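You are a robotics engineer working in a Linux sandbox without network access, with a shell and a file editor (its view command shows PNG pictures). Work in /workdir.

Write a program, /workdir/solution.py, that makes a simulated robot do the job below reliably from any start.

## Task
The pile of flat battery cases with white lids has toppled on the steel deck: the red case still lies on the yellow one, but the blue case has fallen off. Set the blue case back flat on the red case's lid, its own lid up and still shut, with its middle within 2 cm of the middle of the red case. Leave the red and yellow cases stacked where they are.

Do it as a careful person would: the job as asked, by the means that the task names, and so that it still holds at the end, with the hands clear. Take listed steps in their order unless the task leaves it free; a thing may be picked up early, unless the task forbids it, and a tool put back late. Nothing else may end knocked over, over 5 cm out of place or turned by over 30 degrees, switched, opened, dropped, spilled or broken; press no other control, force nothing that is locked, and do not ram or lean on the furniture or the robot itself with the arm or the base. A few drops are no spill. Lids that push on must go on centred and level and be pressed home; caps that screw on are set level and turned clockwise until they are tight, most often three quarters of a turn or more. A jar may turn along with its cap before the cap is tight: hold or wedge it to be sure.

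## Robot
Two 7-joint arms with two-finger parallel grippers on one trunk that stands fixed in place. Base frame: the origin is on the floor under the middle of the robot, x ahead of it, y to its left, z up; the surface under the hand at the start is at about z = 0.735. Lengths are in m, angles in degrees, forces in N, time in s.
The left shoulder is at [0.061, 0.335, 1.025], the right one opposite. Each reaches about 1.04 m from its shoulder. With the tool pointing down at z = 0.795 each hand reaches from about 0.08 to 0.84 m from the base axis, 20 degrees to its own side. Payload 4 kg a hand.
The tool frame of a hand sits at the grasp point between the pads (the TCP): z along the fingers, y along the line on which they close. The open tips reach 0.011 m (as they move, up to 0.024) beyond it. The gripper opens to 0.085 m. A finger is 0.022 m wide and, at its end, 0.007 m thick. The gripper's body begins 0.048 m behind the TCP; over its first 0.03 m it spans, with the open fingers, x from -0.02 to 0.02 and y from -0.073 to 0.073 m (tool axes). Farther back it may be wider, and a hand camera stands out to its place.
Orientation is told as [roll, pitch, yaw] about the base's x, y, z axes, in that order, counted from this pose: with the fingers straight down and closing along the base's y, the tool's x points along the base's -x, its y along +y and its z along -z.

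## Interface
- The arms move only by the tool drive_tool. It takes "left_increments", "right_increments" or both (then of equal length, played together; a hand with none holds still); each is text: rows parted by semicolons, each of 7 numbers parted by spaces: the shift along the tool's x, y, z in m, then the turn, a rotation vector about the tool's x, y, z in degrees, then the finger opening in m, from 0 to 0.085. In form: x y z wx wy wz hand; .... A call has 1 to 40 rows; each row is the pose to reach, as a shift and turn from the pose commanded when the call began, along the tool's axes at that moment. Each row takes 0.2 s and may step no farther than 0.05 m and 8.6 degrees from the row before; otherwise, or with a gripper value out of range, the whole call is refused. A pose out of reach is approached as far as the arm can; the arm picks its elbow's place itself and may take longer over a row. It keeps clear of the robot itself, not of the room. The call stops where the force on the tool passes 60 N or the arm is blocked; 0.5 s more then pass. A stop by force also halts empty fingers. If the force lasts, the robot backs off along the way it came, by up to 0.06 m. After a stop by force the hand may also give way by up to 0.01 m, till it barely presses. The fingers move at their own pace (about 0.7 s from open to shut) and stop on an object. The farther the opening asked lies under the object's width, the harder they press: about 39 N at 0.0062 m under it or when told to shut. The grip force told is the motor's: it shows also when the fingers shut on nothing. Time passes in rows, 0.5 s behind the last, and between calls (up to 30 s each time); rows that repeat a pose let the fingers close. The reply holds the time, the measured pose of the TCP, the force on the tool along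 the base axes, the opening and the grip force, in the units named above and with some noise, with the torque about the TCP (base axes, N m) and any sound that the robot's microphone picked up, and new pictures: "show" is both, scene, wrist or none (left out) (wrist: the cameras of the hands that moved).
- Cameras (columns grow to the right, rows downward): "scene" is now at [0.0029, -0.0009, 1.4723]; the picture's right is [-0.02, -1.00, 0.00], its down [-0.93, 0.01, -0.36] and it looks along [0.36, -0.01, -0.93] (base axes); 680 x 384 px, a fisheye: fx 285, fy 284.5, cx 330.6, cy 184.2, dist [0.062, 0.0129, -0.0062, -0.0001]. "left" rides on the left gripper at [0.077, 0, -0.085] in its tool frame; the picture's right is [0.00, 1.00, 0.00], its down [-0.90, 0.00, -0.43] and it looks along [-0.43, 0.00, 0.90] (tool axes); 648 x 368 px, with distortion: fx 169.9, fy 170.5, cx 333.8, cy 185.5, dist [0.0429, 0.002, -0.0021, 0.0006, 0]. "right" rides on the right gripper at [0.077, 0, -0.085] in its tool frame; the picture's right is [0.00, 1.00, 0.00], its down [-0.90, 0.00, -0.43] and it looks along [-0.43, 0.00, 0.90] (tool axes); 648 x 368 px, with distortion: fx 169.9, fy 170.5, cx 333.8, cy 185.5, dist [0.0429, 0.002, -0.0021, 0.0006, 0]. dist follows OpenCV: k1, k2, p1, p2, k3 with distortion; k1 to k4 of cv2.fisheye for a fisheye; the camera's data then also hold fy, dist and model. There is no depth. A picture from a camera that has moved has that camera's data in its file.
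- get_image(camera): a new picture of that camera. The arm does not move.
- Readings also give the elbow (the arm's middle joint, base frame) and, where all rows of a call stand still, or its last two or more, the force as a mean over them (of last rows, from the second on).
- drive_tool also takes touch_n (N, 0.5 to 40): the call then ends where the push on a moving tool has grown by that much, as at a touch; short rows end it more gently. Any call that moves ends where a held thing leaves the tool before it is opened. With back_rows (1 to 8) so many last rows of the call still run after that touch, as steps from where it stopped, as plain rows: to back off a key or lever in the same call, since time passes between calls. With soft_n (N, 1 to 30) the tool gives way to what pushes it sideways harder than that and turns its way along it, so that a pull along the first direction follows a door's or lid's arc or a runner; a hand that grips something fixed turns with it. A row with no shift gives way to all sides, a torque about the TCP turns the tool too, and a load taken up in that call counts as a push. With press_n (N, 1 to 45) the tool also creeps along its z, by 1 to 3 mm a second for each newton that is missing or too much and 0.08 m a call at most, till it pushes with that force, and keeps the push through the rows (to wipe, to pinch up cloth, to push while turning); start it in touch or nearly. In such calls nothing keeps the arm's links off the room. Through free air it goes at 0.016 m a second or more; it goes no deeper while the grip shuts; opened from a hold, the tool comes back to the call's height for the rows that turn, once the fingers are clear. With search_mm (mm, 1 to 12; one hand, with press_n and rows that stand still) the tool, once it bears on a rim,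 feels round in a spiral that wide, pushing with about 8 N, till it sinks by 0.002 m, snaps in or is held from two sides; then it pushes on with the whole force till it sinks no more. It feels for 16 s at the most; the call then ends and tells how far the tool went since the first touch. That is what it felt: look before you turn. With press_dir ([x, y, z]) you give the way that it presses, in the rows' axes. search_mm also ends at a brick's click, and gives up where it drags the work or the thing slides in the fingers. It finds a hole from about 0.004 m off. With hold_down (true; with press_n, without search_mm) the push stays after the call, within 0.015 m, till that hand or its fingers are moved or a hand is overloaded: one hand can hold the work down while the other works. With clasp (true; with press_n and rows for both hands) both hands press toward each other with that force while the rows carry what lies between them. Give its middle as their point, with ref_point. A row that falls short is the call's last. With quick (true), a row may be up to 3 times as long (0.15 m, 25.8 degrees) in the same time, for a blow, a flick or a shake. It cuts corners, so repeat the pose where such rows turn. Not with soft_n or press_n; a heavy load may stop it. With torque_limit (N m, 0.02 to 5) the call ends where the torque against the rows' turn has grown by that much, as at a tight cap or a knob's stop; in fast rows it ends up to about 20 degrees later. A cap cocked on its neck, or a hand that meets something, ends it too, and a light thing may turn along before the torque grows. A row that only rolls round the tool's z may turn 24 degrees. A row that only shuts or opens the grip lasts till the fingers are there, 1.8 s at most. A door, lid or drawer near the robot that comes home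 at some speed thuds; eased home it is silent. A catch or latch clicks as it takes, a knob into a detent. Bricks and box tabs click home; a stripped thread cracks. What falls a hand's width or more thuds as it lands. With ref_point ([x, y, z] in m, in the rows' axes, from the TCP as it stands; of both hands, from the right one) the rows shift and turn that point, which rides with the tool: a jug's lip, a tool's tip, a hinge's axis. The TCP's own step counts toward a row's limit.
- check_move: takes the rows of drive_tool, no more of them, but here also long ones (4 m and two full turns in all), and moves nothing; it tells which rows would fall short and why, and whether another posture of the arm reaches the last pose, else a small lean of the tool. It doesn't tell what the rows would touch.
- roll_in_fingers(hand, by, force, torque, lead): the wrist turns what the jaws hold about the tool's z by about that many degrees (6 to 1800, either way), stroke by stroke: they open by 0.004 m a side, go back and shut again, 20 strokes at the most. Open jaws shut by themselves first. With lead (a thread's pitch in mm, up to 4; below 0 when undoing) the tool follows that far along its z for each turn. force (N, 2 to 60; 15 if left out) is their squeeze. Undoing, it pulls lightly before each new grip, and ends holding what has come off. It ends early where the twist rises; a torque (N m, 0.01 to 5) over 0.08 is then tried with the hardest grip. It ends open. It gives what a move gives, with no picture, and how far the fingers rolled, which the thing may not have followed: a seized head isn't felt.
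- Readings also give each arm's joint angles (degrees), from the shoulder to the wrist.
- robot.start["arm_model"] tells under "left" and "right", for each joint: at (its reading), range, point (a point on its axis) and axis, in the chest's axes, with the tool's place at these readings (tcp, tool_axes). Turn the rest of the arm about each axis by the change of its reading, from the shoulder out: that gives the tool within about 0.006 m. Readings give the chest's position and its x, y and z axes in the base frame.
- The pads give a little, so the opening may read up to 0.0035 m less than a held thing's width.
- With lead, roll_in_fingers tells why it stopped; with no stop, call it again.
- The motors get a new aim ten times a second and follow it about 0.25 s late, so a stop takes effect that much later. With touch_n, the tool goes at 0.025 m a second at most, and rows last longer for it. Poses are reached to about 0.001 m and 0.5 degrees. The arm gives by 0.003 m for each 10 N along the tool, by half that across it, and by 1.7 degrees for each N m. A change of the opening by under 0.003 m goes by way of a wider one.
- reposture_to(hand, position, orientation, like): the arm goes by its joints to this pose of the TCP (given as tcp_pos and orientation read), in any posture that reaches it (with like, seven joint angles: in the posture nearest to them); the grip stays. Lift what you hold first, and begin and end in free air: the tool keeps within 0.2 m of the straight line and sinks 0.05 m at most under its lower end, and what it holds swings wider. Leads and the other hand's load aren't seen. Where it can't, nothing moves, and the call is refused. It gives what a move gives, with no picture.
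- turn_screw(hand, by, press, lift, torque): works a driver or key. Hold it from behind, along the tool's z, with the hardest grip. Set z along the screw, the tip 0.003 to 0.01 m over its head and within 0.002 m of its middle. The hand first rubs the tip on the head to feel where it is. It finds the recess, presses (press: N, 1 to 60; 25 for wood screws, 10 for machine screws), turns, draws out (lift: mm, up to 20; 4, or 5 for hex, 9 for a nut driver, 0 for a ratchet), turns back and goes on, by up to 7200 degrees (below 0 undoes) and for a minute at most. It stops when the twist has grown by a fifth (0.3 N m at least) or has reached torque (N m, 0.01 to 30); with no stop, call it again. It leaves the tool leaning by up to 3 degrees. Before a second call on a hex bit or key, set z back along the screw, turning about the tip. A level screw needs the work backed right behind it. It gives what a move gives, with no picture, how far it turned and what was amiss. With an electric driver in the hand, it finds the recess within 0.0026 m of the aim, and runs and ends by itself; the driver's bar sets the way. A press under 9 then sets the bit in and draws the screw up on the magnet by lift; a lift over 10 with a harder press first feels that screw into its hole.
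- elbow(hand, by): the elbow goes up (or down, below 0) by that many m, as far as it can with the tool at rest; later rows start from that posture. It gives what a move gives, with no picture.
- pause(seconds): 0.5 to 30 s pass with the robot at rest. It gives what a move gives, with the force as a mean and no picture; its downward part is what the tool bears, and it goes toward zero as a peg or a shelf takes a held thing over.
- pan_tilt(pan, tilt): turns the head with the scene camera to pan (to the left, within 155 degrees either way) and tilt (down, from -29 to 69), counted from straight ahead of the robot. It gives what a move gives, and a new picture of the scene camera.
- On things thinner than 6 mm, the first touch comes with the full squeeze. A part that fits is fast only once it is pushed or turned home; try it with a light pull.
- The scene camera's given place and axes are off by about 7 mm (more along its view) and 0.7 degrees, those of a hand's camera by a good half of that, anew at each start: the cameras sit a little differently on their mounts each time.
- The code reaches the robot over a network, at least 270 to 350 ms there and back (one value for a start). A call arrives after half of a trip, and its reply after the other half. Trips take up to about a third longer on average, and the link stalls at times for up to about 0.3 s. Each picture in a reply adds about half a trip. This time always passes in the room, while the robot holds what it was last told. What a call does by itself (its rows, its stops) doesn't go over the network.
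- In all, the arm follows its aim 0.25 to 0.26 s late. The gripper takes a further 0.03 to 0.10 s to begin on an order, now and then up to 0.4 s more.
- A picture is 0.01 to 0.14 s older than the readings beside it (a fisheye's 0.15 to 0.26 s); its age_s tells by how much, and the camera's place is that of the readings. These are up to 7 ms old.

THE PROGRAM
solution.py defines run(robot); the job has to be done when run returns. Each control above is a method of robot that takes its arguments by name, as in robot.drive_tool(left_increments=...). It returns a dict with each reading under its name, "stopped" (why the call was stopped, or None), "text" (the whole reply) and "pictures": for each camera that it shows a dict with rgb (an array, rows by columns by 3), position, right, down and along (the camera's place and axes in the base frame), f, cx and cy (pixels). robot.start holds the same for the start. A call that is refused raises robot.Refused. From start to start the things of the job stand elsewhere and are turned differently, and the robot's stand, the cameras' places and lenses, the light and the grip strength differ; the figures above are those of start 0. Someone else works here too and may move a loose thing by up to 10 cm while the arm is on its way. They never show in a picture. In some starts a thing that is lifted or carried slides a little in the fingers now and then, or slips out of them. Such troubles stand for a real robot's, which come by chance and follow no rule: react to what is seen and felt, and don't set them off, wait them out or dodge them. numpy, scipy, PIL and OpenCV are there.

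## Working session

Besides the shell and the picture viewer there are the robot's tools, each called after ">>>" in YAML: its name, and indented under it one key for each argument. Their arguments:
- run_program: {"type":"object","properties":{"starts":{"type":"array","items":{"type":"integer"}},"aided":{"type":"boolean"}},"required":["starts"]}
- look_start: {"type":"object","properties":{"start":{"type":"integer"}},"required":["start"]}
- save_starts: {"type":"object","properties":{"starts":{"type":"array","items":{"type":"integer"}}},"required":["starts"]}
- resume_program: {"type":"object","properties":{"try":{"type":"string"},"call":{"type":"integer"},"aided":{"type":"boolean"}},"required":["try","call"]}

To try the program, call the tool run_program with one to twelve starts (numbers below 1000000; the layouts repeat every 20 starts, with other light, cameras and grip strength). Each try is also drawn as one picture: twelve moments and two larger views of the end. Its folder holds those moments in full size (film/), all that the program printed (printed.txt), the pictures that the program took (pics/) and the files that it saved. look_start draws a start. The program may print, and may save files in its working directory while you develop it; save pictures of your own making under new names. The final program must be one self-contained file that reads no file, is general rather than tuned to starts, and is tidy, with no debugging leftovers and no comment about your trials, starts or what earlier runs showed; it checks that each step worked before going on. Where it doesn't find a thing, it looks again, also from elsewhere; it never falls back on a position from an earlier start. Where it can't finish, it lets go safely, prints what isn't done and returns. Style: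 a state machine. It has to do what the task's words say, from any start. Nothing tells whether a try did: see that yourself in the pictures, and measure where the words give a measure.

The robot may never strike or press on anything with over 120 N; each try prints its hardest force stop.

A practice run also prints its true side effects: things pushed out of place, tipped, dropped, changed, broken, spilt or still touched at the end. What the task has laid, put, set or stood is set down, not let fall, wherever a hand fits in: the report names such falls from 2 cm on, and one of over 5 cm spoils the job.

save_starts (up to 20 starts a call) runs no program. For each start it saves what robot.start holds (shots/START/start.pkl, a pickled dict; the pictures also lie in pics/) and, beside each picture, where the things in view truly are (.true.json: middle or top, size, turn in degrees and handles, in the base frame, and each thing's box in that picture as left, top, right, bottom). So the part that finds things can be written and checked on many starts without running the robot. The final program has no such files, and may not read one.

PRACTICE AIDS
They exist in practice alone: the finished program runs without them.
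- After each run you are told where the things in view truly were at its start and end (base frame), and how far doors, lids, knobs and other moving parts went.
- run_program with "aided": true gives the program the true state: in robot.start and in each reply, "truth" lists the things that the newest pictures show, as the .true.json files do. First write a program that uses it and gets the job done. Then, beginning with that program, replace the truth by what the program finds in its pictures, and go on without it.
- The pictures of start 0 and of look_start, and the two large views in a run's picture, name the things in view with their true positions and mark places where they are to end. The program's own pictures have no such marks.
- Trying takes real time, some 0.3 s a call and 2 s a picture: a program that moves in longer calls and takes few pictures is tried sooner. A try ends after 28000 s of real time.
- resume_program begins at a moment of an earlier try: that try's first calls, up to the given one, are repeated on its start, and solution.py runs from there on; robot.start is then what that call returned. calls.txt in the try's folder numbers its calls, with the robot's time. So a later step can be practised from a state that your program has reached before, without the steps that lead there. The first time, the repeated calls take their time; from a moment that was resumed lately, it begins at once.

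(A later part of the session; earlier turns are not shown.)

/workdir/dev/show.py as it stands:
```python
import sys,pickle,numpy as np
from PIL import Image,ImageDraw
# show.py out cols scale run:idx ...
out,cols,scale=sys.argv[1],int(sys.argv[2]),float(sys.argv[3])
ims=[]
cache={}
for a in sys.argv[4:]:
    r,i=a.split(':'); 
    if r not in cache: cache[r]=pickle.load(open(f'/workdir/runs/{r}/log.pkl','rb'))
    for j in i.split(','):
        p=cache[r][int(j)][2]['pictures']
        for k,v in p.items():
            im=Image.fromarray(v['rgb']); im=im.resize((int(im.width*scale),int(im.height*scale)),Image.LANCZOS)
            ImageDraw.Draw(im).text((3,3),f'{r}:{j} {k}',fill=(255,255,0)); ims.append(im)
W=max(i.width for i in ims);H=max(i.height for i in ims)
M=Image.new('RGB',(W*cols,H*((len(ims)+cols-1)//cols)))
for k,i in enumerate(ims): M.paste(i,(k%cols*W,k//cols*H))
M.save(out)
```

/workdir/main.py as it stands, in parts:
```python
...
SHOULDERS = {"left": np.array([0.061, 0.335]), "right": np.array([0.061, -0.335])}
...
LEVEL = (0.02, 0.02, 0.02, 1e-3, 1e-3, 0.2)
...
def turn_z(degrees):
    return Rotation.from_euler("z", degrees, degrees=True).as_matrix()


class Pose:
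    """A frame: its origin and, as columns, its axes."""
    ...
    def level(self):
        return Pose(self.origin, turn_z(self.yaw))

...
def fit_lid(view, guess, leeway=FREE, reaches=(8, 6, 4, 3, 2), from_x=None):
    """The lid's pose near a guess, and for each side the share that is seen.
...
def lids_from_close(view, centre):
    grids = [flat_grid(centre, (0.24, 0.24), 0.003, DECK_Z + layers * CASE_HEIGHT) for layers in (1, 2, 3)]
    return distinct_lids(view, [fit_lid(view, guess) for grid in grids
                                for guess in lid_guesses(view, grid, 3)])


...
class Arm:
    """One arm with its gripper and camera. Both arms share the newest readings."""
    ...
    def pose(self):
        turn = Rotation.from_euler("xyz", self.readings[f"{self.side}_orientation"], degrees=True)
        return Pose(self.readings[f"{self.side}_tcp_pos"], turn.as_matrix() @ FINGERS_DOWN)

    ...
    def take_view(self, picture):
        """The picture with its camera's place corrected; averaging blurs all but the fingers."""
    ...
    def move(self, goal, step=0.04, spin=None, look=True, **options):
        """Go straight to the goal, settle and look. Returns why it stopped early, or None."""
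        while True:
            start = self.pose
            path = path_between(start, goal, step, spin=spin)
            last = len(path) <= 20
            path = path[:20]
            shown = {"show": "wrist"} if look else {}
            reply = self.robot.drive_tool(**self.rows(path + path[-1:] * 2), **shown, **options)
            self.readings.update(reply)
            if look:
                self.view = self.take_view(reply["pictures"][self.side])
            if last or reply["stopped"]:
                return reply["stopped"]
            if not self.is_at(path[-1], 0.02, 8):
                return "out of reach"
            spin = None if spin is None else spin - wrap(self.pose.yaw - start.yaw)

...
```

>>> run_program:
  starts: [12,13,15,16,17,18,20,21,22,23,24,25]

```text
start 12: the program ran to its end; ended at 56 s after 20 calls; force stops 0; side effects: none; picture: runs/005_start12/film.png
truly, at the start (base frame, m): battery case middle [0.47, -0.216, 0.748], turned 130.0 degrees; battery case middle [0.465, 0.004, 0.778], turned 90.0 degrees; case lid middle [0.47, 0.004, 0.79], turned 90.0 degrees; case lid middle [0.47, 0.004, 0.76], turned 90.0 degrees; battery case middle [0.465, 0.004, 0.748], turned 90.0 degrees; tape measure middle [0.465, -0.396, 0.768], turned 90.0 degrees; case lid middle [0.474, -0.213, 0.76], turned 130.0 degrees; block battery middle [0.797, -0.467, 0.744], turned 90.0 degrees; block battery middle [0.798, -0.439, 0.744], turned 90.0 degrees; block battery middle [0.798, -0.411, 0.744], turned 90.0 degrees; block battery middle [0.797, -0.383, 0.744], turned 90.0 degrees; block battery middle [0.82, -0.313, 0.744], turned 84.0 degrees; block battery middle [0.823, -0.286, 0.744], turned 85.0 degrees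; block battery middle [0.825, -0.258, 0.744], turned 84.0 degrees; block battery middle [0.829, -0.23, 0.744], turned 84.0 degrees; block battery middle [0.821, -0.002, 0.744], turned 93.0 degrees
truly, at the end (base frame, m): battery case middle [0.464, 0.001, 0.808], turned 90.0 degrees; battery case middle [0.465, 0.004, 0.778], turned 90.0 degrees; case lid middle [0.469, 0.001, 0.82], turned 90.0 degrees; case lid middle [0.47, 0.004, 0.79], turned 90.0 degrees; case lid middle [0.47, 0.004, 0.76], turned 90.0 degrees; battery case middle [0.465, 0.004, 0.748], turned 90.0 degrees; tape measure middle [0.465, -0.396, 0.768], turned 90.0 degrees; block battery middle [0.822, -0.058, 0.744], turned 93.0 degrees; block battery middle [0.824, -0.085, 0.744], turned 94.0 degrees; block battery middle [0.822, -0.03, 0.744], turned 93.0 degrees; block battery middle [0.821, -0.002, 0.744], turned 93.0 degrees; block battery middle [0.829, -0.23, 0.744], turned 84.0 degrees; block battery middle [0.825, -0.258, 0.744], turned 84.0 degrees; block battery middle [0.823, -0.286, 0.744], turned 85.0 degrees
sight [ 0.8  0.3 -0.9] -0.2 [1. 1. 1.]
verify [array([-0.5, -1.3]), array([-0.1,  0. ])]
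Done: the blue case lies shut on the red one, 2 mm off its middle.

start 13: the program ran to its end; ended at 47 s after 19 calls; force stops 0; side effects: none; picture: runs/005_start13/film.png
truly, at the start (base frame, m): battery case middle [0.418, -0.13, 0.748], turned 130.0 degrees; battery case middle [0.413, 0.09, 0.778], turned 90.0 degrees; case lid middle [0.418, 0.09, 0.79], turned 90.0 degrees; tape measure middle [0.413, -0.31, 0.768], turned 90.0 degrees; case lid middle [0.418, 0.09, 0.76], turned 90.0 degrees; battery case middle [0.413, 0.09, 0.748], turned 90.0 degrees; case lid middle [0.422, -0.127, 0.76], turned 130.0 degrees; block battery middle [0.797, -0.383, 0.744], turned 90.0 degrees; block battery middle [0.798, -0.411, 0.744], turned 90.0 degrees; block battery middle [0.82, -0.313, 0.744], turned 84.0 degrees; block battery middle [0.798, -0.439, 0.744], turned 90.0 degrees; block battery middle [0.823, -0.286, 0.744], turned 85.0 degrees; block battery middle [0.797, -0.467, 0.744], turned 90.0 degrees; block battery middle [0.825, -0.258, 0.744], turned 84.0 degrees; block battery middle [0.829, -0.23, 0.744], turned 84.0 degrees; block battery middle [0.827, 0.14, 0.744], turned 114.0 degrees
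truly, at the end (base frame, m): battery case middle [0.414, 0.091, 0.808], turned 90.0 degrees; battery case middle [0.413, 0.09, 0.778], turned 90.0 degrees; case lid middle [0.419, 0.091, 0.82], turned 90.0 degrees; case lid middle [0.418, 0.09, 0.79], turned 90.0 degrees; case lid middle [0.418, 0.09, 0.76], turned 90.0 degrees; battery case middle [0.413, 0.09, 0.748], turned 90.0 degrees; block battery middle [0.815, 0.417, 0.744], turned 125.0 degrees; camera light switch middle [0.376, 0.766, 1.02], turned to 25.0 degrees (shut -25.0, open 25.0); block battery middle [0.832, 0.457, 0.744], turned 40.0 degrees; block battery middle [0.85, 0.304, 0.744], turned 72.0 degrees; block battery middle [0.858, 0.354, 0.744], turned 80.0 degrees; block battery middle [0.845, 0.231, 0.744], turned 35.0 degrees; block battery middle [0.827, 0.14, 0.744], turned 114.0 degrees
truly, parts that move: camera light switch turns from -25 (shut) to 25 (open) degrees: 25 at the start, 25 to 25 on the way, 25 at the end
sight [ 2.3 -0.2 -0.6] 0.5 [1. 1. 1.]
verify [array([-3.6,  0.5]), array([-2.4,  2. ])]
Done: the blue case lies shut on the red one, 1 mm off its middle.

start 15: the program ran to its end; ended at 69 s after 28 calls; force stops 0; side effects: none; picture: runs/005_start15/film.png
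truly, at the start (base frame, m): battery case middle [0.342, -0.13, 0.748], turned 130.0 degrees; battery case middle [0.337, 0.09, 0.778], turned 90.0 degrees; case lid middle [0.342, 0.09, 0.79], turned 90.0 degrees; case lid middle [0.342, 0.09, 0.76], turned 90.0 degrees; battery case middle [0.337, 0.09, 0.748], turned 90.0 degrees; tape measure middle [0.337, -0.31, 0.768], turned 90.0 degrees; case lid middle [0.346, -0.127, 0.76], turned 130.0 degrees; block battery middle [0.797, -0.383, 0.744], turned 90.0 degrees; block battery middle [0.798, -0.411, 0.744], turned 90.0 degrees; block battery middle [0.82, -0.313, 0.744], turned 84.0 degrees; block battery middle [0.823, -0.286, 0.744], turned 85.0 degrees; block battery middle [0.827, 0.14, 0.744], turned 114.0 degrees; block battery middle [0.798, -0.439, 0.744], turned 90.0 degrees; block battery middle [0.825, -0.258, 0.744], turned 84.0 degrees; block battery middle [0.829, -0.23, 0.744], turned 84.0 degrees; block battery middle [0.797, -0.467, 0.744], turned 90.0 degrees
truly, at the end (base frame, m): battery case middle [0.338, 0.093, 0.808], turned 89.0 degrees; battery case middle [0.337, 0.09, 0.778], turned 90.0 degrees; case lid middle [0.343, 0.093, 0.82], turned 89.0 degrees; case lid middle [0.342, 0.09, 0.79], turned 90.0 degrees; case lid middle [0.342, 0.09, 0.76], turned 90.0 degrees; battery case middle [0.337, 0.09, 0.748], turned 90.0 degrees; tape measure middle [0.337, -0.31, 0.768], turned 90.0 degrees; block battery middle [0.815, 0.417, 0.744], turned 125.0 degrees; camera light switch middle [0.376, 0.766, 1.02], turned to 25.0 degrees (shut -25.0, open 25.0); block battery middle [0.832, 0.457, 0.744], turned 40.0 degrees; block battery middle [0.85, 0.304, 0.744], turned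 72.0 degrees; block battery middle [0.858, 0.354, 0.744], turned 80.0 degrees; block battery middle [0.845, 0.231, 0.744], turned 35.0 degrees
truly, parts that move: camera light switch turns from -25 (shut) to 25 (open) degrees: 25 at the start, 25 to 25 on the way, 25 at the end
the blue case is not between the fingers; next: FIND_AGAIN
sight [ 2.8 -0.2 -0.7] 0.4 [1. 1. 1.]
verify [array([-3.2,  0.2]), array([2.9, 0.7])]
Done: the blue case lies shut on the red one, 2 mm off its middle.

start 16: the program ran to its end; ended at 46 s after 18 calls; force stops 0; side effects: none; picture: runs/005_start16/film.png
truly, at the start (base frame, m): battery case middle [0.47, -0.08, 0.748], turned 130.0 degrees; battery case middle [0.465, 0.14, 0.778], turned 90.0 degrees; case lid middle [0.47, 0.14, 0.79], turned 90.0 degrees; tape measure middle [0.465, -0.26, 0.768], turned 90.0 degrees; case lid middle [0.47, 0.14, 0.76], turned 90.0 degrees; battery case middle [0.465, 0.14, 0.748], turned 90.0 degrees; case lid middle [0.474, -0.077, 0.76], turned 130.0 degrees; block battery middle [0.829, -0.28, 0.744], turned 84.0 degrees; block battery middle [0.824, -0.135, 0.744], turned 94.0 degrees; block battery middle [0.825, -0.308, 0.744], turned 84.0 degrees; block battery middle [0.845, 0.181, 0.744], turned 35.0 degrees
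truly, at the end (base frame, m): battery case middle [0.467, 0.14, 0.808], turned 90.0 degrees; battery case middle [0.465, 0.14, 0.778], turned 90.0 degrees; case lid middle [0.471, 0.14, 0.82], turned 90.0 degrees; case lid middle [0.47, 0.14, 0.79], turned 90.0 degrees; case lid middle [0.47, 0.14, 0.76], turned 90.0 degrees; battery case middle [0.465, 0.14, 0.748], turned 90.0 degrees; tape measure middle [0.465, -0.26, 0.768], turned 90.0 degrees; block battery middle [0.827, 0.09, 0.744], turned 114.0 degrees; block battery middle [0.821, -0.052, 0.744], turned 93.0 degrees; block battery middle [0.839, 0.065, 0.744], turned 115.0 degrees; block battery middle [0.822, -0.08, 0.744], turned 93.0 degrees; block battery middle [0.849, 0.039, 0.744], turned 113.0 degrees; block battery middle [0.798, -0.433, 0.744], turned 90.0 degrees; block battery middle [0.822, -0.108, 0.744], turned 93.0 degrees; block battery middle [0.798, -0.461, 0.744], turned 90.0 degrees; block battery middle [0.862, 0.014, 0.744], turned 114.0 degrees
sight [-1.6 -0.8 -0.7] 0.6 [1.  0.9 1. ]
verify [array([-2.7, -0.3]), array([-1.1, -0.9])]
Done: the blue case lies shut on the red one, 1 mm off its middle.

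start 17: the program ran to its end; ended at 46 s after 18 calls; force stops 0; side effects: none; picture: runs/005_start17/film.png
truly, at the start (base frame, m): battery case middle [0.445, -0.08, 0.748], turned 130.0 degrees; battery case middle [0.44, 0.14, 0.778], turned 90.0 degrees; tape measure middle [0.44, -0.26, 0.768], turned 90.0 degrees; case lid middle [0.449, -0.077, 0.76], turned 130.0 degrees; case lid middle [0.445, 0.14, 0.79], turned 90.0 degrees; case lid middle [0.445, 0.14, 0.76], turned 90.0 degrees; battery case middle [0.44, 0.14, 0.748], turned 90.0 degrees
truly, at the end (base frame, m): battery case middle [0.441, 0.14, 0.808], turned 90.0 degrees; battery case middle [0.44, 0.14, 0.778], turned 90.0 degrees; case lid middle [0.445, 0.14, 0.82], turned 90.0 degrees; case lid middle [0.445, 0.14, 0.79], turned 90.0 degrees; case lid middle [0.445, 0.14, 0.76], turned 90.0 degrees; battery case middle [0.44, 0.14, 0.748], turned 90.0 degrees; tape measure middle [0.44, -0.26, 0.768], turned 90.0 degrees; block battery middle [0.847, -0.333, 0.744], turned 90.0 degrees; block battery middle [0.848, -0.361, 0.744], turned 90.0 degrees; block battery middle [0.848, -0.389, 0.744], turned 90.0 degrees; block battery middle [0.847, -0.417, 0.744], turned 90.0 degrees
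sight [-1.1 -0.8 -1. ] 0.2 [1.  0.9 1. ]
verify [array([-2.7, -0.2]), array([-1.1, -0.6])]
Done: the blue case lies shut on the red one, 0 mm off its middle.

start 18: the program ran to its end; ended at 60 s after 26 calls; force stops 0; side effects: none; picture: runs/005_start18/film.png
truly, at the start (base frame, m): battery case middle [0.47, -0.054, 0.748], turned 130.0 degrees; battery case middle [0.465, 0.166, 0.778], turned 90.0 degrees; case lid middle [0.474, -0.051, 0.76], turned 130.0 degrees; tape measure middle [0.465, -0.234, 0.768], turned 90.0 degrees; case lid middle [0.47, 0.166, 0.79], turned 90.0 degrees; case lid middle [0.47, 0.166, 0.76], turned 90.0 degrees; battery case middle [0.465, 0.166, 0.748], turned 90.0 degrees; block battery middle [0.822, -0.108, 0.744], turned 93.0 degrees; block battery middle [0.822, -0.08, 0.744], turned 93.0 degrees; block battery middle [0.824, -0.136, 0.744], turned 94.0 degrees; block battery middle [0.821, -0.052, 0.744], turned 93.0 degrees; block battery middle [0.815, 0.367, 0.744], turned 125.0 degrees; block battery middle [0.829, -0.28, 0.744], turned 84.0 degrees; block battery middle [0.832, 0.407, 0.744], turned 40.0 degrees; block battery middle [0.849, 0.038, 0.744], turned 113.0 degrees; block battery middle [0.825, -0.308, 0.744], turned 84.0 degrees
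truly, at the end (base frame, m): battery case middle [0.466, 0.166, 0.808], turned 90.0 degrees; battery case middle [0.465, 0.166, 0.778], turned 90.0 degrees; case lid middle [0.47, 0.166, 0.82], turned 90.0 degrees; case lid middle [0.47, 0.166, 0.79], turned 90.0 degrees; case lid middle [0.47, 0.166, 0.76], turned 90.0 degrees; battery case middle [0.465, 0.166, 0.748], turned 90.0 degrees; tape measure middle [0.465, -0.234, 0.768], turned 90.0 degrees; block battery middle [0.827, 0.09, 0.744], turned 114.0 degrees; block battery middle [0.797, -0.433, 0.744], turned 90.0 degrees; block battery middle [0.82, -0.364, 0.744], turned 84.0 degrees; block battery middle [0.823, -0.336, 0.744], turned 85.0 degrees; block battery middle [0.825, -0.308, 0.744], turned 84.0 degrees; block battery middle [0.839, 0.065, 0.744], turned 115.0 degrees; block battery middle [0.798, -0.461, 0.744], turned 90.0 degrees; block battery middle [0.821, -0.052, 0.744], turned 93.0 degrees; block battery middle [0.829, -0.28, 0.744], turned 84.0 degrees
the blue case is not between the fingers; next: FIND_AGAIN
sight [-1.5 -0.1  0.3] 0.3 [1.  0.9 1. ]
verify [array([-3.1, -0. ]), array([-1.9,  0.4])]
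Done: the blue case lies shut on the red one, 1 mm off its middle.

start 20: the program ran to its end; ended at 48 s after 19 calls; force stops 0; side effects: none; picture: runs/005_start20/film.png
truly, at the start (base frame, m): battery case middle [0.47, -0.223, 0.748], turned 130.0 degrees; battery case middle [0.465, -0.003, 0.778], turned 90.0 degrees; case lid middle [0.47, -0.003, 0.79], turned 90.0 degrees; case lid middle [0.47, -0.003, 0.76], turned 90.0 degrees; tape measure middle [0.465, -0.403, 0.768], turned 90.0 degrees; battery case middle [0.465, -0.003, 0.748], turned 90.0 degrees; case lid middle [0.474, -0.22, 0.76], turned 130.0 degrees; block battery middle [0.797, -0.333, 0.744], turned 90.0 degrees; block battery middle [0.798, -0.361, 0.744], turned 90.0 degrees; block battery middle [0.798, -0.389, 0.744], turned 90.0 degrees; block battery middle [0.821, 0.048, 0.744], turned 93.0 degrees; block battery middle [0.797, -0.417, 0.744], turned 90.0 degrees; block battery middle [0.822, 0.02, 0.744], turned 93.0 degrees; block battery middle [0.82, -0.263, 0.744], turned 84.0 degrees; block battery middle [0.827, 0.19, 0.744], turned 114.0 degrees; block battery middle [0.822, -0.008, 0.744], turned 93.0 degrees
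truly, at the end (base frame, m): battery case middle [0.464, -0.001, 0.808], turned 90.0 degrees; battery case middle [0.465, -0.003, 0.778], turned 90.0 degrees; case lid middle [0.469, -0.001, 0.82], turned 90.0 degrees; case lid middle [0.47, -0.003, 0.79], turned 90.0 degrees; case lid middle [0.47, -0.003, 0.76], turned 90.0 degrees; battery case middle [0.465, -0.003, 0.748], turned 90.0 degrees; tape measure middle [0.465, -0.403, 0.768], turned 90.0 degrees; block battery middle [0.824, -0.035, 0.744], turned 94.0 degrees; block battery middle [0.822, -0.008, 0.744], turned 93.0 degrees; block battery middle [0.822, 0.02, 0.744], turned 93.0 degrees; block battery middle [0.829, -0.18, 0.744], turned 84.0 degrees; block battery middle [0.825, -0.208, 0.744], turned 84.0 degrees; block battery middle [0.821, 0.048, 0.744], turned 93.0 degrees; block battery middle [0.827, 0.19, 0.744], turned 114.0 degrees; block battery middle [0.823, -0.236, 0.744], turned 85.0 degrees; block battery middle [0.845, 0.281, 0.744], turned 35.0 degrees
sight [ 2.5  1.3 -0.6] -0.1 [1. 1. 1.]
verify [array([-3.6, -0.6]), array([0.9, 1.1])]
Done: the blue case lies shut on the red one, 1 mm off its middle.

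start 21: the program ran to its end; ended at 109 s after 43 calls; force stops 0; side effects: none; picture: runs/005_start21/film.png
truly, at the start (base frame, m): battery case middle [0.394, -0.18, 0.748], turned 130.0 degrees; battery case middle [0.389, 0.04, 0.778], turned 90.0 degrees; case lid middle [0.394, 0.04, 0.79], turned 90.0 degrees; tape measure middle [0.389, -0.36, 0.768], turned 90.0 degrees; case lid middle [0.394, 0.04, 0.76], turned 90.0 degrees; battery case middle [0.389, 0.04, 0.748], turned 90.0 degrees; block battery middle [0.848, -0.433, 0.744], turned 90.0 degrees; block battery middle [0.848, -0.461, 0.744], turned 90.0 degrees; block battery middle [0.848, -0.489, 0.744], turned 90.0 degrees; block battery middle [0.847, -0.517, 0.744], turned 90.0 degrees; block battery middle [0.87, -0.363, 0.744], turned 84.0 degrees; case lid middle [0.398, -0.177, 0.76], turned 130.0 degrees; block battery middle [0.873, -0.335, 0.744], turned 85.0 degrees; block battery middle [0.875, -0.308, 0.744], turned 84.0 degrees; block battery middle [0.879, -0.28, 0.744], turned 84.0 degrees; block battery middle [0.877, 0.09, 0.744], turned 114.0 degrees
truly, at the end (base frame, m): battery case middle [0.387, 0.04, 0.808], turned 90.0 degrees; battery case middle [0.389, 0.04, 0.778], turned 90.0 degrees; case lid middle [0.392, 0.04, 0.82], turned 90.0 degrees; case lid middle [0.394, 0.04, 0.79], turned 90.0 degrees; case lid middle [0.394, 0.04, 0.76], turned 90.0 degrees; battery case middle [0.389, 0.04, 0.748], turned 90.0 degrees; camera light switch middle [0.426, 0.716, 1.02], turned to 25.0 degrees (shut -25.0, open 25.0)
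truly, parts that move: camera light switch turns from -25 (shut) to 25 (open) degrees: 25 at the start, 25 to 25 on the way, 25 at the end
sight [ 2.2  2.3 -3.8] 0.7 [1.   0.95 1.  ]
the case does not rest flat on the red lid; next: CARRY
sight [ 2.2  2.3 -3.9] 0.8 [1. 1. 1.]
the case does not rest flat on the red lid; next: CARRY
sight [ 2.6  2.6 -3.8] 0.7 [1. 1. 1.]
verify [array([-3.3, -0.8]), array([4.5, 4.3])]
the blue case is not flat and centred; next: FIND_AGAIN
sight [-0.6 -1.7 -3.6] 0.4 [1. 1. 1.]
verify [array([-3.6,  0.2]), array([ 1.4, -1.1])]
Done: the blue case lies shut on the red one, 1 mm off its middle.

start 22: the program ran to its end; ended at 54 s after 19 calls; force stops 0; side effects: none; picture: runs/005_start22/film.png
truly, at the start (base frame, m): battery case middle [0.47, -0.165, 0.748], turned 130.0 degrees; battery case middle [0.465, 0.055, 0.778], turned 90.0 degrees; tape measure middle [0.465, -0.345, 0.768], turned 90.0 degrees; case lid middle [0.47, 0.055, 0.79], turned 90.0 degrees; case lid middle [0.47, 0.055, 0.76], turned 90.0 degrees; case lid middle [0.474, -0.162, 0.76], turned 130.0 degrees; battery case middle [0.465, 0.055, 0.748], turned 90.0 degrees; block battery middle [0.797, -0.383, 0.744], turned 90.0 degrees; block battery middle [0.798, -0.411, 0.744], turned 90.0 degrees; block battery middle [0.82, -0.314, 0.744], turned 84.0 degrees; block battery middle [0.823, -0.286, 0.744], turned 85.0 degrees; block battery middle [0.798, -0.439, 0.744], turned 90.0 degrees; block battery middle [0.825, -0.258, 0.744], turned 84.0 degrees; block battery middle [0.797, -0.467, 0.744], turned 90.0 degrees; block battery middle [0.829, -0.23, 0.744], turned 84.0 degrees; block battery middle [0.827, 0.14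, 0.744], turned 114.0 degrees
truly, at the end (base frame, m): battery case middle [0.466, 0.054, 0.808], turned 90.0 degrees; battery case middle [0.465, 0.055, 0.778], turned 90.0 degrees; case lid middle [0.471, 0.054, 0.82], turned 90.0 degrees; case lid middle [0.47, 0.055, 0.79], turned 90.0 degrees; case lid middle [0.47, 0.055, 0.76], turned 90.0 degrees; battery case middle [0.465, 0.055, 0.748], turned 90.0 degrees; block battery middle [0.827, 0.14, 0.744], turned 114.0 degrees; block battery middle [0.815, 0.417, 0.744], turned 125.0 degrees; block battery middle [0.839, 0.115, 0.744], turned 115.0 degrees; block battery middle [0.821, -0.002, 0.744], turned 93.0 degrees; block battery middle [0.849, 0.088, 0.744], turned 113.0 degrees; block battery middle [0.845, 0.231, 0.744], turned 35.0 degrees; block battery middle [0.822, -0.03, 0.744], turned 93.0 degrees; block battery middle [0.85, 0.304, 0.744], turned 72.0 degrees; block battery middle [0.832, 0.457, 0.744], turned 40.0 degrees; block battery middle [0.858, 0.353, 0.744], turned 80.0 degrees
sight [-0.7  0.5 -0.7] -0.2 [1.   1.   0.85]
verify [array([-3.2,  0. ]), array([-1.8,  1.3])]
Done: the blue case lies shut on the red one, 0 mm off its middle.

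start 23: the program ran to its end; ended at 53 s after 19 calls; force stops 0; side effects: none; picture: runs/005_start23/film.png
truly, at the start (base frame, m): battery case middle [0.547, -0.18, 0.748], turned 130.0 degrees; battery case middle [0.542, 0.04, 0.778], turned 90.0 degrees; case lid middle [0.547, 0.04, 0.79], turned 90.0 degrees; case lid middle [0.547, 0.04, 0.76], turned 90.0 degrees; battery case middle [0.542, 0.04, 0.748], turned 90.0 degrees; tape measure middle [0.542, -0.36, 0.768], turned 90.0 degrees; case lid middle [0.551, -0.177, 0.76], turned 130.0 degrees; block battery middle [0.827, 0.09, 0.744], turned 114.0 degrees; block battery middle [0.845, 0.181, 0.744], turned 35.0 degrees; block battery middle [0.839, 0.065, 0.744], turned 115.0 degrees; block battery middle [0.85, 0.254, 0.744], turned 72.0 degrees; block battery middle [0.815, 0.367, 0.744], turned 125.0 degrees; block battery middle [0.849, 0.039, 0.744], turned 113.0 degrees; block battery middle [0.858, 0.304, 0.744], turned 80.0 degrees; block battery middle [0.821, -0.052, 0.744], turned 93.0 degrees; block battery middle [0.862, 0.014, 0.744], turned 114.0 degrees
truly, at the end (base frame, m): battery case middle [0.543, 0.041, 0.808], turned 90.0 degrees; battery case middle [0.542, 0.04, 0.778], turned 90.0 degrees; case lid middle [0.547, 0.041, 0.82], turned 90.0 degrees; case lid middle [0.547, 0.04, 0.79], turned 90.0 degrees; case lid middle [0.547, 0.04, 0.76], turned 90.0 degrees; battery case middle [0.542, 0.04, 0.748], turned 90.0 degrees; block battery middle [0.827, 0.09, 0.744], turned 114.0 degrees; block battery middle [0.839, 0.065, 0.744], turned 115.0 degrees; block battery middle [0.845, 0.181, 0.744], turned 35.0 degrees; block battery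 middle [0.849, 0.039, 0.744], turned 113.0 degrees; block battery middle [0.821, -0.052, 0.744], turned 93.0 degrees; block battery middle [0.85, 0.254, 0.744], turned 72.0 degrees; block battery middle [0.862, 0.014, 0.744], turned 114.0 degrees; block battery middle [0.822, -0.08, 0.744], turned 93.0 degrees; block battery middle [0.858, 0.304, 0.744], turned 80.0 degrees; block battery middle [0.815, 0.367, 0.744], turned 125.0 degrees
sight [ 1.5 -0.2 -0.2] 0.0 [1. 1. 1.]
verify [array([-3.5,  0.2]), array([-2.6, -0.6])]
Done: the blue case lies shut on the red one, 1 mm off its middle.

start 24: the program ran to its end; ended at 57 s after 20 calls; force stops 0; side effects: none; picture: runs/005_start24/film.png
truly, at the start (base frame, m): battery case middle [0.47, -0.229, 0.748], turned 130.0 degrees; battery case middle [0.465, -0.009, 0.778], turned 90.0 degrees; tape measure middle [0.465, -0.409, 0.768], turned 90.0 degrees; case lid middle [0.474, -0.226, 0.76], turned 130.0 degrees; case lid middle [0.47, -0.009, 0.79], turned 90.0 degrees; case lid middle [0.47, -0.009, 0.76], turned 90.0 degrees; battery case middle [0.465, -0.009, 0.748], turned 90.0 degrees; block battery middle [0.797, -0.383, 0.744], turned 90.0 degrees; block battery middle [0.798, -0.411, 0.744], turned 90.0 degrees; block battery middle [0.798, -0.439, 0.744], turned 90.0 degrees; block battery middle [0.82, -0.313, 0.744], turned 84.0 degrees; block battery middle [0.797, -0.467, 0.744], turned 90.0 degrees; block battery middle [0.823, -0.286, 0.744], turned 85.0 degrees; block battery middle [0.825, -0.258, 0.744], turned 84.0 degrees; block battery middle [0.829, -0.23, 0.744], turned 84.0 degrees
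truly, at the end (base frame, m): battery case middle [0.465, -0.006, 0.808], turned 90.0 degrees; battery case middle [0.465, -0.009, 0.778], turned 90.0 degrees; case lid middle [0.47, -0.006, 0.82], turned 90.0 degrees; case lid middle [0.47, -0.009, 0.79], turned 90.0 degrees; case lid middle [0.47, -0.009, 0.76], turned 90.0 degrees; battery case middle [0.465, -0.009, 0.748], turned 90.0 degrees; tape measure middle [0.465, -0.409, 0.768], turned 90.0 degrees; block battery middle [0.822, -0.058, 0.744], turned 93.0 degrees; block battery middle [0.824, -0.085, 0.744], turned 94.0 degrees; block battery middle [0.822, -0.03, 0.744], turned 93.0 degrees; block battery middle [0.821, -0.002, 0.744], turned 93.0 degrees; block battery middle [0.829, -0.23, 0.744], turned 84.0 degrees; block battery middle [0.825, -0.258, 0.744], turned 84.0 degrees; block battery middle [0.823, -0.286, 0.744], turned 85.0 degrees
sight [ 3.4 -1.3 -1. ] -0.0 [1. 1. 1.]
verify [array([-3.2,  0.3]), array([ 2. , -1.1])]
Done: the blue case lies shut on the red one, 1 mm off its middle.

start 25: the program ran to its end; ended at 47 s after 19 calls; force stops 0; side effects: none; picture: runs/005_start25/film.png
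truly, at the start (base frame, m): battery case middle [0.52, -0.032, 0.748], turned 130.0 degrees; battery case middle [0.515, 0.188, 0.778], turned 90.0 degrees; case lid middle [0.52, 0.188, 0.79], turned 90.0 degrees; tape measure middle [0.515, -0.212, 0.768], turned 90.0 degrees; case lid middle [0.52, 0.188, 0.76], turned 90.0 degrees; battery case middle [0.515, 0.188, 0.748], turned 90.0 degrees; case lid middle [0.524, -0.029, 0.76], turned 130.0 degrees
truly, at the end (base frame, m): battery case middle [0.514, 0.19, 0.808], turned 90.0 degrees; battery case middle [0.515, 0.188, 0.778], turned 90.0 degrees; case lid middle [0.519, 0.19, 0.82], turned 90.0 degrees; case lid middle [0.52, 0.188, 0.79], turned 90.0 degrees; case lid middle [0.52, 0.188, 0.76], turned 90.0 degrees; battery case middle [0.515, 0.188, 0.748], turned 90.0 degrees; tape measure middle [0.515, -0.212, 0.768], turned 90.0 degrees; block battery middle [0.877, 0.14, 0.744], turned 114.0 degrees; block battery middle [0.871, -0.002, 0.744], turned 93.0 degrees; block battery middle [0.889, 0.115, 0.744], turned 115.0 degrees; block battery middle [0.872, -0.03, 0.744], turned 93.0 degrees; block battery middle [0.899, 0.088, 0.744], turned 113.0 degrees; block battery middle [0.872, -0.058, 0.744], turned 93.0 degrees; block battery middle [0.874, -0.086, 0.744], turned 94.0 degrees; block battery middle [0.895, 0.231, 0.744], turned 35.0 degrees
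sight [-0.7  0.  -2.1] 0.1 [1.   0.95 1.  ]
verify [array([-2.8,  0.4]), array([ 0.4, -1.2])]
Done: the blue case lies shut on the red one, 2 mm off its middle.
```

```bash
cd /workdir && cut -c1-210 runs/005_start21/trace.txt; echo; head -7 runs/005_start15/trace.txt | cut -c1-200; echo; head -8 runs/005_start18/trace.txt | cut -c1-200; python3 dev/show.py /tmp/a.png 2 1.4 005_start15:9,10 005_start18:8,9
```

```text
#2 5.0 search->INSPECT right red None blue None held None pad 1.0 stop=None
#4 14.5 inspect->INSPECT right red [0.387, 0.0416, 0.7997] y89.3 t0.0 blue None held None pad 1.0 stop=None
#5 20.2 inspect->PLAN right red [0.387, 0.0416, 0.7997] y89.3 t0.0 blue [0.397, -0.1809, 0.7659] y129.9 t0.0 held None pad 1.0 stop=None
#6 20.2 plan->APPROACH right red [0.387, 0.0416, 0.7997] y-90.7 t0.0 blue [0.397, -0.1809, 0.7659] y-50.1 t0.0 held None pad 1.0 stop=None
#8 25.5 approach->GRIP right red [0.387, 0.0416, 0.7997] y-90.7 t0.0 blue [0.3958, -0.1804, 0.7643] y-49.9 t0.0 held None pad 1.0 stop=None
#10 30.5 grip->LIFT right red [0.387, 0.0416, 0.7997] y-90.7 t0.0 blue [0.3958, -0.1793, 0.7641] y-49.6 t0.4 held [-0.0377, -0.0005, -0.0084] y-0.2 t0.2 pad 1.0 stop=None
#12 35.1 lift->CARRY right red [0.387, 0.0416, 0.7997] y-90.7 t0.0 blue [0.3958, -0.1844, 0.8438] y-49.5 t0.8 held [-0.0373, -0.0003, -0.0086] y-0.4 t0.7 pad 1.0 stop=None
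#13 38.9 carry->ALIGN right red [0.387, 0.0416, 0.7997] y-90.7 t0.0 blue [0.3871, 0.0774, 0.8437] y-90.5 t0.2 held [-0.0375, -0.0002, -0.0084] y-0.3 t0.6 pad 1.0 stop=None
#14 40.9 align->SET_DOWN right red [0.387, 0.0416, 0.7997] y-90.7 t0.0 blue [0.3871, 0.0417, 0.8449] y-90.9 t0.4 held [-0.0375, -0.0003, -0.0084] y-0.3 t0.5 pad 1.0 stop=None
#15 44.7 set_down->CARRY right red [0.387, 0.0416, 0.7997] y-90.7 t0.0 blue [0.3872, 0.0411, 0.8245] y-91.0 t0.2 held [-0.0374, -0.0001, -0.0086] y-0.3 t0.4 pad 1.0 stop=stopped in row 13 (right hand): the forc
#17 48.5 carry->ALIGN right red [0.387, 0.0416, 0.7997] y-90.7 t0.0 blue [0.3871, 0.0772, 0.8447] y-90.6 t0.5 held [-0.0377, -0.0002, -0.0084] y-0.2 t0.5 pad 1.0 stop=None
#18 50.4 align->SET_DOWN right red [0.387, 0.0416, 0.7997] y-90.7 t0.0 blue [0.387, 0.0419, 0.8437] y-91.0 t0.5 held [-0.0376, -0.0, -0.0085] y-0.3 t0.5 pad 1.0 stop=None
#19 54.2 set_down->CARRY right red [0.387, 0.0416, 0.7997] y-90.7 t0.0 blue [0.3872, 0.0412, 0.8242] y-90.5 t0.2 held [-0.0373, -0.0001, -0.0085] y-0.3 t0.5 pad 1.0 stop=None
#21 58.1 carry->ALIGN right red [0.387, 0.0416, 0.7997] y-90.7 t0.0 blue [0.3878, 0.0761, 0.844] y-90.7 t0.1 held [-0.0375, -0.0004, -0.0086] y-0.2 t0.3 pad 1.0 stop=None
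#22 60.1 align->SET_DOWN right red [0.387, 0.0416, 0.7997] y-90.7 t0.0 blue [0.3869, 0.0427, 0.8435] y-90.6 t0.4 held [-0.0377, -0.0004, -0.0086] y-0.3 t0.8 pad 1.0 stop=None
#23 63.7 set_down->RELEASE right red [0.387, 0.0416, 0.7997] y-90.7 t0.0 blue [0.3867, 0.0417, 0.8248] y-90.7 t0.6 held [-0.0373, -0.0005, -0.0085] y-0.2 t0.2 pad 1.0 stop=stopped in row 12 (right hand): the fo
#25 67.9 release->VERIFY right red [0.387, 0.0416, 0.7997] y-90.7 t0.0 blue [0.3867, 0.0417, 0.8248] y-90.7 t0.6 held None pad 1.0 stop=None
#26 69.7 verify->FIND_AGAIN right red [0.387, 0.0416, 0.7997] y-90.7 t0.0 blue [0.3863, 0.0413, 0.8241] y-91.1 t0.0 held None pad 1.0 stop=None
#26 69.7 find_again->INSPECT right red [0.387, 0.0416, 0.7997] y-90.7 t0.0 blue None held None pad 1.0 stop=None
#29 78.9 inspect->PLAN right red [0.387, 0.0416, 0.7997] y-90.7 t0.0 blue [0.3856, 0.045, 0.8261] y89.1 t0.0 held None pad 1.0 stop=None
#30 78.9 plan->APPROACH right red [0.387, 0.0416, 0.7997] y89.3 t0.0 blue [0.3856, 0.045, 0.8261] y89.1 t0.0 held None pad 1.0 stop=None
#32 83.8 approach->GRIP right red [0.387, 0.0416, 0.7997] y89.3 t0.0 blue [0.3854, 0.0455, 0.825] y89.1 t0.0 held None pad 1.0 stop=None
#34 88.8 grip->LIFT right red [0.387, 0.0416, 0.7997] y89.3 t0.0 blue [0.3851, 0.0444, 0.8243] y88.9 t0.9 held [-0.0384, -0.0, -0.0089] y0.1 t0.9 pad 1.0 stop=None
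#36 92.7 lift->CARRY right red [0.387, 0.0416, 0.7997] y89.3 t0.0 blue [0.3853, 0.0442, 0.8451] y88.8 t0.7 held [-0.0382, -0.0001, -0.0087] y0.2 t0.6 pad 1.0 stop=None
#37 94.7 carry->ALIGN right red [0.387, 0.0416, 0.7997] y89.3 t0.0 blue [0.3866, 0.0064, 0.8444] y89.2 t0.4 held [-0.0383, 0.0003, -0.009] y0.3 t0.8 pad 1.0 stop=None
#38 96.7 align->SET_DOWN right red [0.387, 0.0416, 0.7997] y89.3 t0.0 blue [0.3871, 0.0413, 0.8432] y89.4 t0.8 held [-0.0383, -0.0003, -0.0088] y0.1 t0.9 pad 1.0 stop=None
#39 100.3 set_down->RELEASE right red [0.387, 0.0416, 0.7997] y89.3 t0.0 blue [0.3868, 0.0419, 0.8252] y89.3 t0.5 held [-0.0386, 0.0002, -0.0087] y0.2 t0.7 pad 1.0 stop=stopped in row 12 (right hand): the force
#41 104.4 release->VERIFY right red [0.387, 0.0416, 0.7997] y89.3 t0.0 blue [0.3868, 0.0419, 0.8252] y89.3 t0.5 held None pad 1.0 stop=None
#42 106.4 verify->DONE right red [0.387, 0.0416, 0.7997] y89.3 t0.0 blue [0.3866, 0.0429, 0.825] y89.7 t0.0 held None pad 1.0 stop=None

#2 5.3 search->INSPECT right red None blue None held None pad 1.0 stop=None
#3 9.4 inspect->INSPECT right red [0.337, 0.0916, 0.7962] y89.5 t0.0 blue None held None pad 1.0 stop=None
#4 12.9 inspect->PLAN right red [0.337, 0.0916, 0.7962] y89.5 t0.0 blue [0.3413, -0.1286, 0.7657] y129.7 t0.0 held None pad 1.0 stop=None
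#7 12.9 plan->APPROACH right red [0.337, 0.0916, 0.7962] y89.5 t0.0 blue [0.3413, -0.1286, 0.7657] y129.7 t0.0 held None pad 1.0 stop=None
#10 21.0 approach->GRIP right red [0.337, 0.0916, 0.7962] y89.5 t0.0 blue [0.3428, -0.1308, 0.7631] y129.2 t0.0 held None pad 1.0 stop=None
#11 24.1 grip->FIND_AGAIN right red [0.337, 0.0916, 0.7962] y89.5 t0.0 blue [0.3428, -0.1308, 0.7631] y129.2 t0.0 held None pad 1.0 stop=None
#11 24.1 find_again->INSPECT right red [0.337, 0.0916, 0.7962] y89.5 t0.0 blue None held None pad 1.0 stop=None

#2 5.2 search->INSPECT left red None blue None held None pad 0.97 stop=None
#3 9.0 inspect->INSPECT left red [0.463, 0.1631, 0.7948] y89.9 t0.0 blue None held None pad 0.97 stop=None
#4 12.3 inspect->PLAN left red [0.463, 0.1631, 0.7948] y89.9 t0.0 blue [0.4698, -0.0577, 0.7656] y129.8 t0.0 held None pad 0.97 stop=None
#5 12.3 plan->APPROACH left red [0.463, 0.1631, 0.7948] y-90.1 t0.0 blue [0.4698, -0.0577, 0.7656] y-50.2 t0.0 held None pad 0.97 stop=None
#8 19.1 approach->GRIP left red [0.463, 0.1631, 0.7948] y-90.1 t0.0 blue [0.4692, -0.057, 0.7641] y-50.1 t0.0 held None pad 0.97 stop=None
#9 22.1 grip->FIND_AGAIN left red [0.463, 0.1631, 0.7948] y-90.1 t0.0 blue [0.4692, -0.057, 0.7641] y-50.1 t0.0 held None pad 0.97 stop=None
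#9 22.1 find_again->INSPECT left red [0.463, 0.1631, 0.7948] y-90.1 t0.0 blue None held None pad 0.97 stop=None
#11 26.5 inspect->PLAN left red [0.463, 0.1631, 0.7948] y-90.1 t0.0 blue [0.4696, -0.0579, 0.7653] y129.8 t0.0 held None pad 0.97 stop=None
```

View /tmp/a.png

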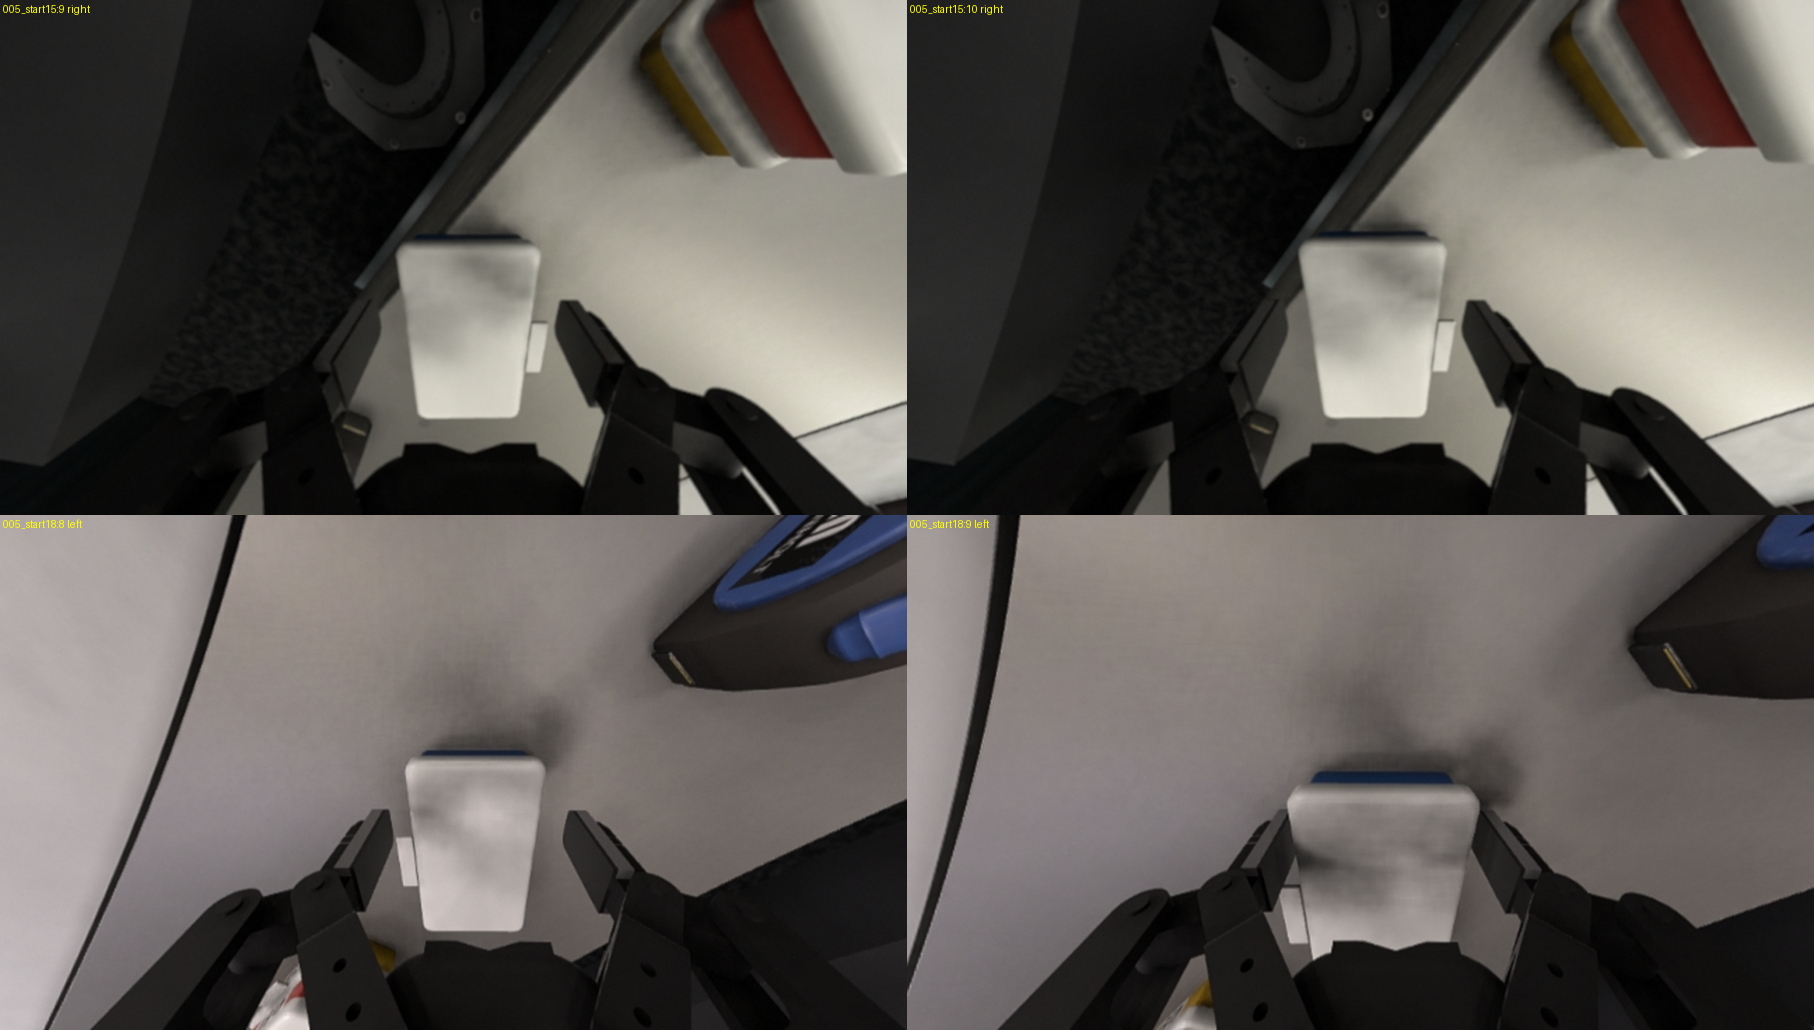

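```bash
cd /workdir && cat > dev/common.py <<'E'
import sys,pickle,glob,json,os,re,numpy as np
sys.path.insert(0,'/workdir')
import importlib, main as M
from main import *
class R:
    def __init__(s,start): s.start=start
def replay(run):
    """yield (i, name, kwargs, reply, side, arm) with arm.view updated"""
    log=pickle.load(open(f'/workdir/runs/{run}/log.pkl','rb'))
    rd=dict(log[0][2]); arms={s:Arm(R(log[0][2]),s,rd) for s in SHOULDERS}
    for i,(n,k,o) in enumerate(log):
        if i==0: continue
        rd.update({a:b for a,b in o.items()})
        for s in arms:
            if n=='drive_tool' and s in o.get('pictures',{}):
                arms[s].view=arms[s].take_view(o['pictures'][s])
                yield i,k,o,arms[s]
def truth(start):
    f=sorted(glob.glob(f'/workdir/shots/{start%20}/**/*scene.true.json',recursive=True))[0]
    t=json.load(open(f)); t=t if isinstance(t,list) else t.get('things',t)
    return t
def trace(run):
    out=[]
    for l in open(f'/workdir/runs/{run}/trace.txt'):
        m=re.match(r'#(\d+) \S+ (\w+)->(\w+) (\w+) red (.*) blue (.*) held (.*) pad',l)
        if not m: continue
        def P(s):
            if s=='None': return None
            a=re.match(r'(\[.*\]) y(\S+) t(\S+)',s); return Pose(eval(a[1]),turn_z(float(a[2])))
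        out.append((int(m[1]),m[2],m[3],m[4],P(m[5]),P(m[6]),P(m[7])))
    return out
def runs(pat): return sorted(os.path.basename(os.path.dirname(p)) for p in glob.glob(f'/workdir/runs/{pat}/trace.txt'))
E
cat > dev/e1.py <<'E'
from common import *
for i,k,o,arm in replay('005_start21'):
    if i in (3,4,5):
        p=o['pictures'][arm.side]
        print(i,arm.pose.origin,round(arm.pose.yaw,1),p.get('age_s'),arm.camera_error.round(4),o['stopped'])
        for l in lids_from_close(arm.view,arm.pose.origin): print('  ',l.origin.round(4),round(l.yaw,1),round(l.tilt,1),fit_lid(arm.view,l)[1].round(2), 'level', fit_lid(arm.view,l.level(),LEVEL)[0].origin.round(4))
print(truth(21)[:2])
E
cd dev && python3 e1.py; cd ..; python3 dev/show.py /tmp/a.png 2 1.4 005_start21:4,13 005_start15:11 005_start21:26
```

```text
3 [ 0.466  -0.1764  0.9263] -21.2 0.045 [ 0.0019 -0.006  -0.0006] None
   [ 0.3963 -0.1795  0.7635] 129.5 1.3 [1.   1.   1.   0.65] level [ 0.397  -0.1792  0.7649]
4 [0.3893 0.0047 0.9038] 90.0 0.029 [ 0.0019 -0.006  -0.0006] None
   [0.387  0.0416 0.7997] 89.3 4.9 [1.   1.   1.   0.65] level [0.3862 0.0427 0.7956]
   [ 0.3937 -0.1834  0.7598] 129.8 0.9 [1.  1.  1.  0.6] level [ 0.3935 -0.1856  0.7576]
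5 [ 0.3791 -0.1726  0.9059] -49.4 0.035 [ 0.0019 -0.006  -0.0006] None
   [ 0.3969 -0.1809  0.7658] 130.0 1.5 [1.   1.   1.   0.85] level [ 0.3968 -0.1809  0.7661]
[{'name': 'battery case', 'centre': [0.394, -0.18, 0.748], 'size': [0.128, 0.066, 0.026], 'yaw': 130.0, 'tilt': 0, 'foot_top_z': [0.735, 0.761]}, {'name': 'battery case', 'centre': [0.389, 0.04, 0.778], 'size': [0.128, 0.066, 0.026], 'yaw': 90.0, 'tilt': 0, 'foot_top_z': [0.765, 0.791], 'box': [279, 187, 326, 191]}]
```

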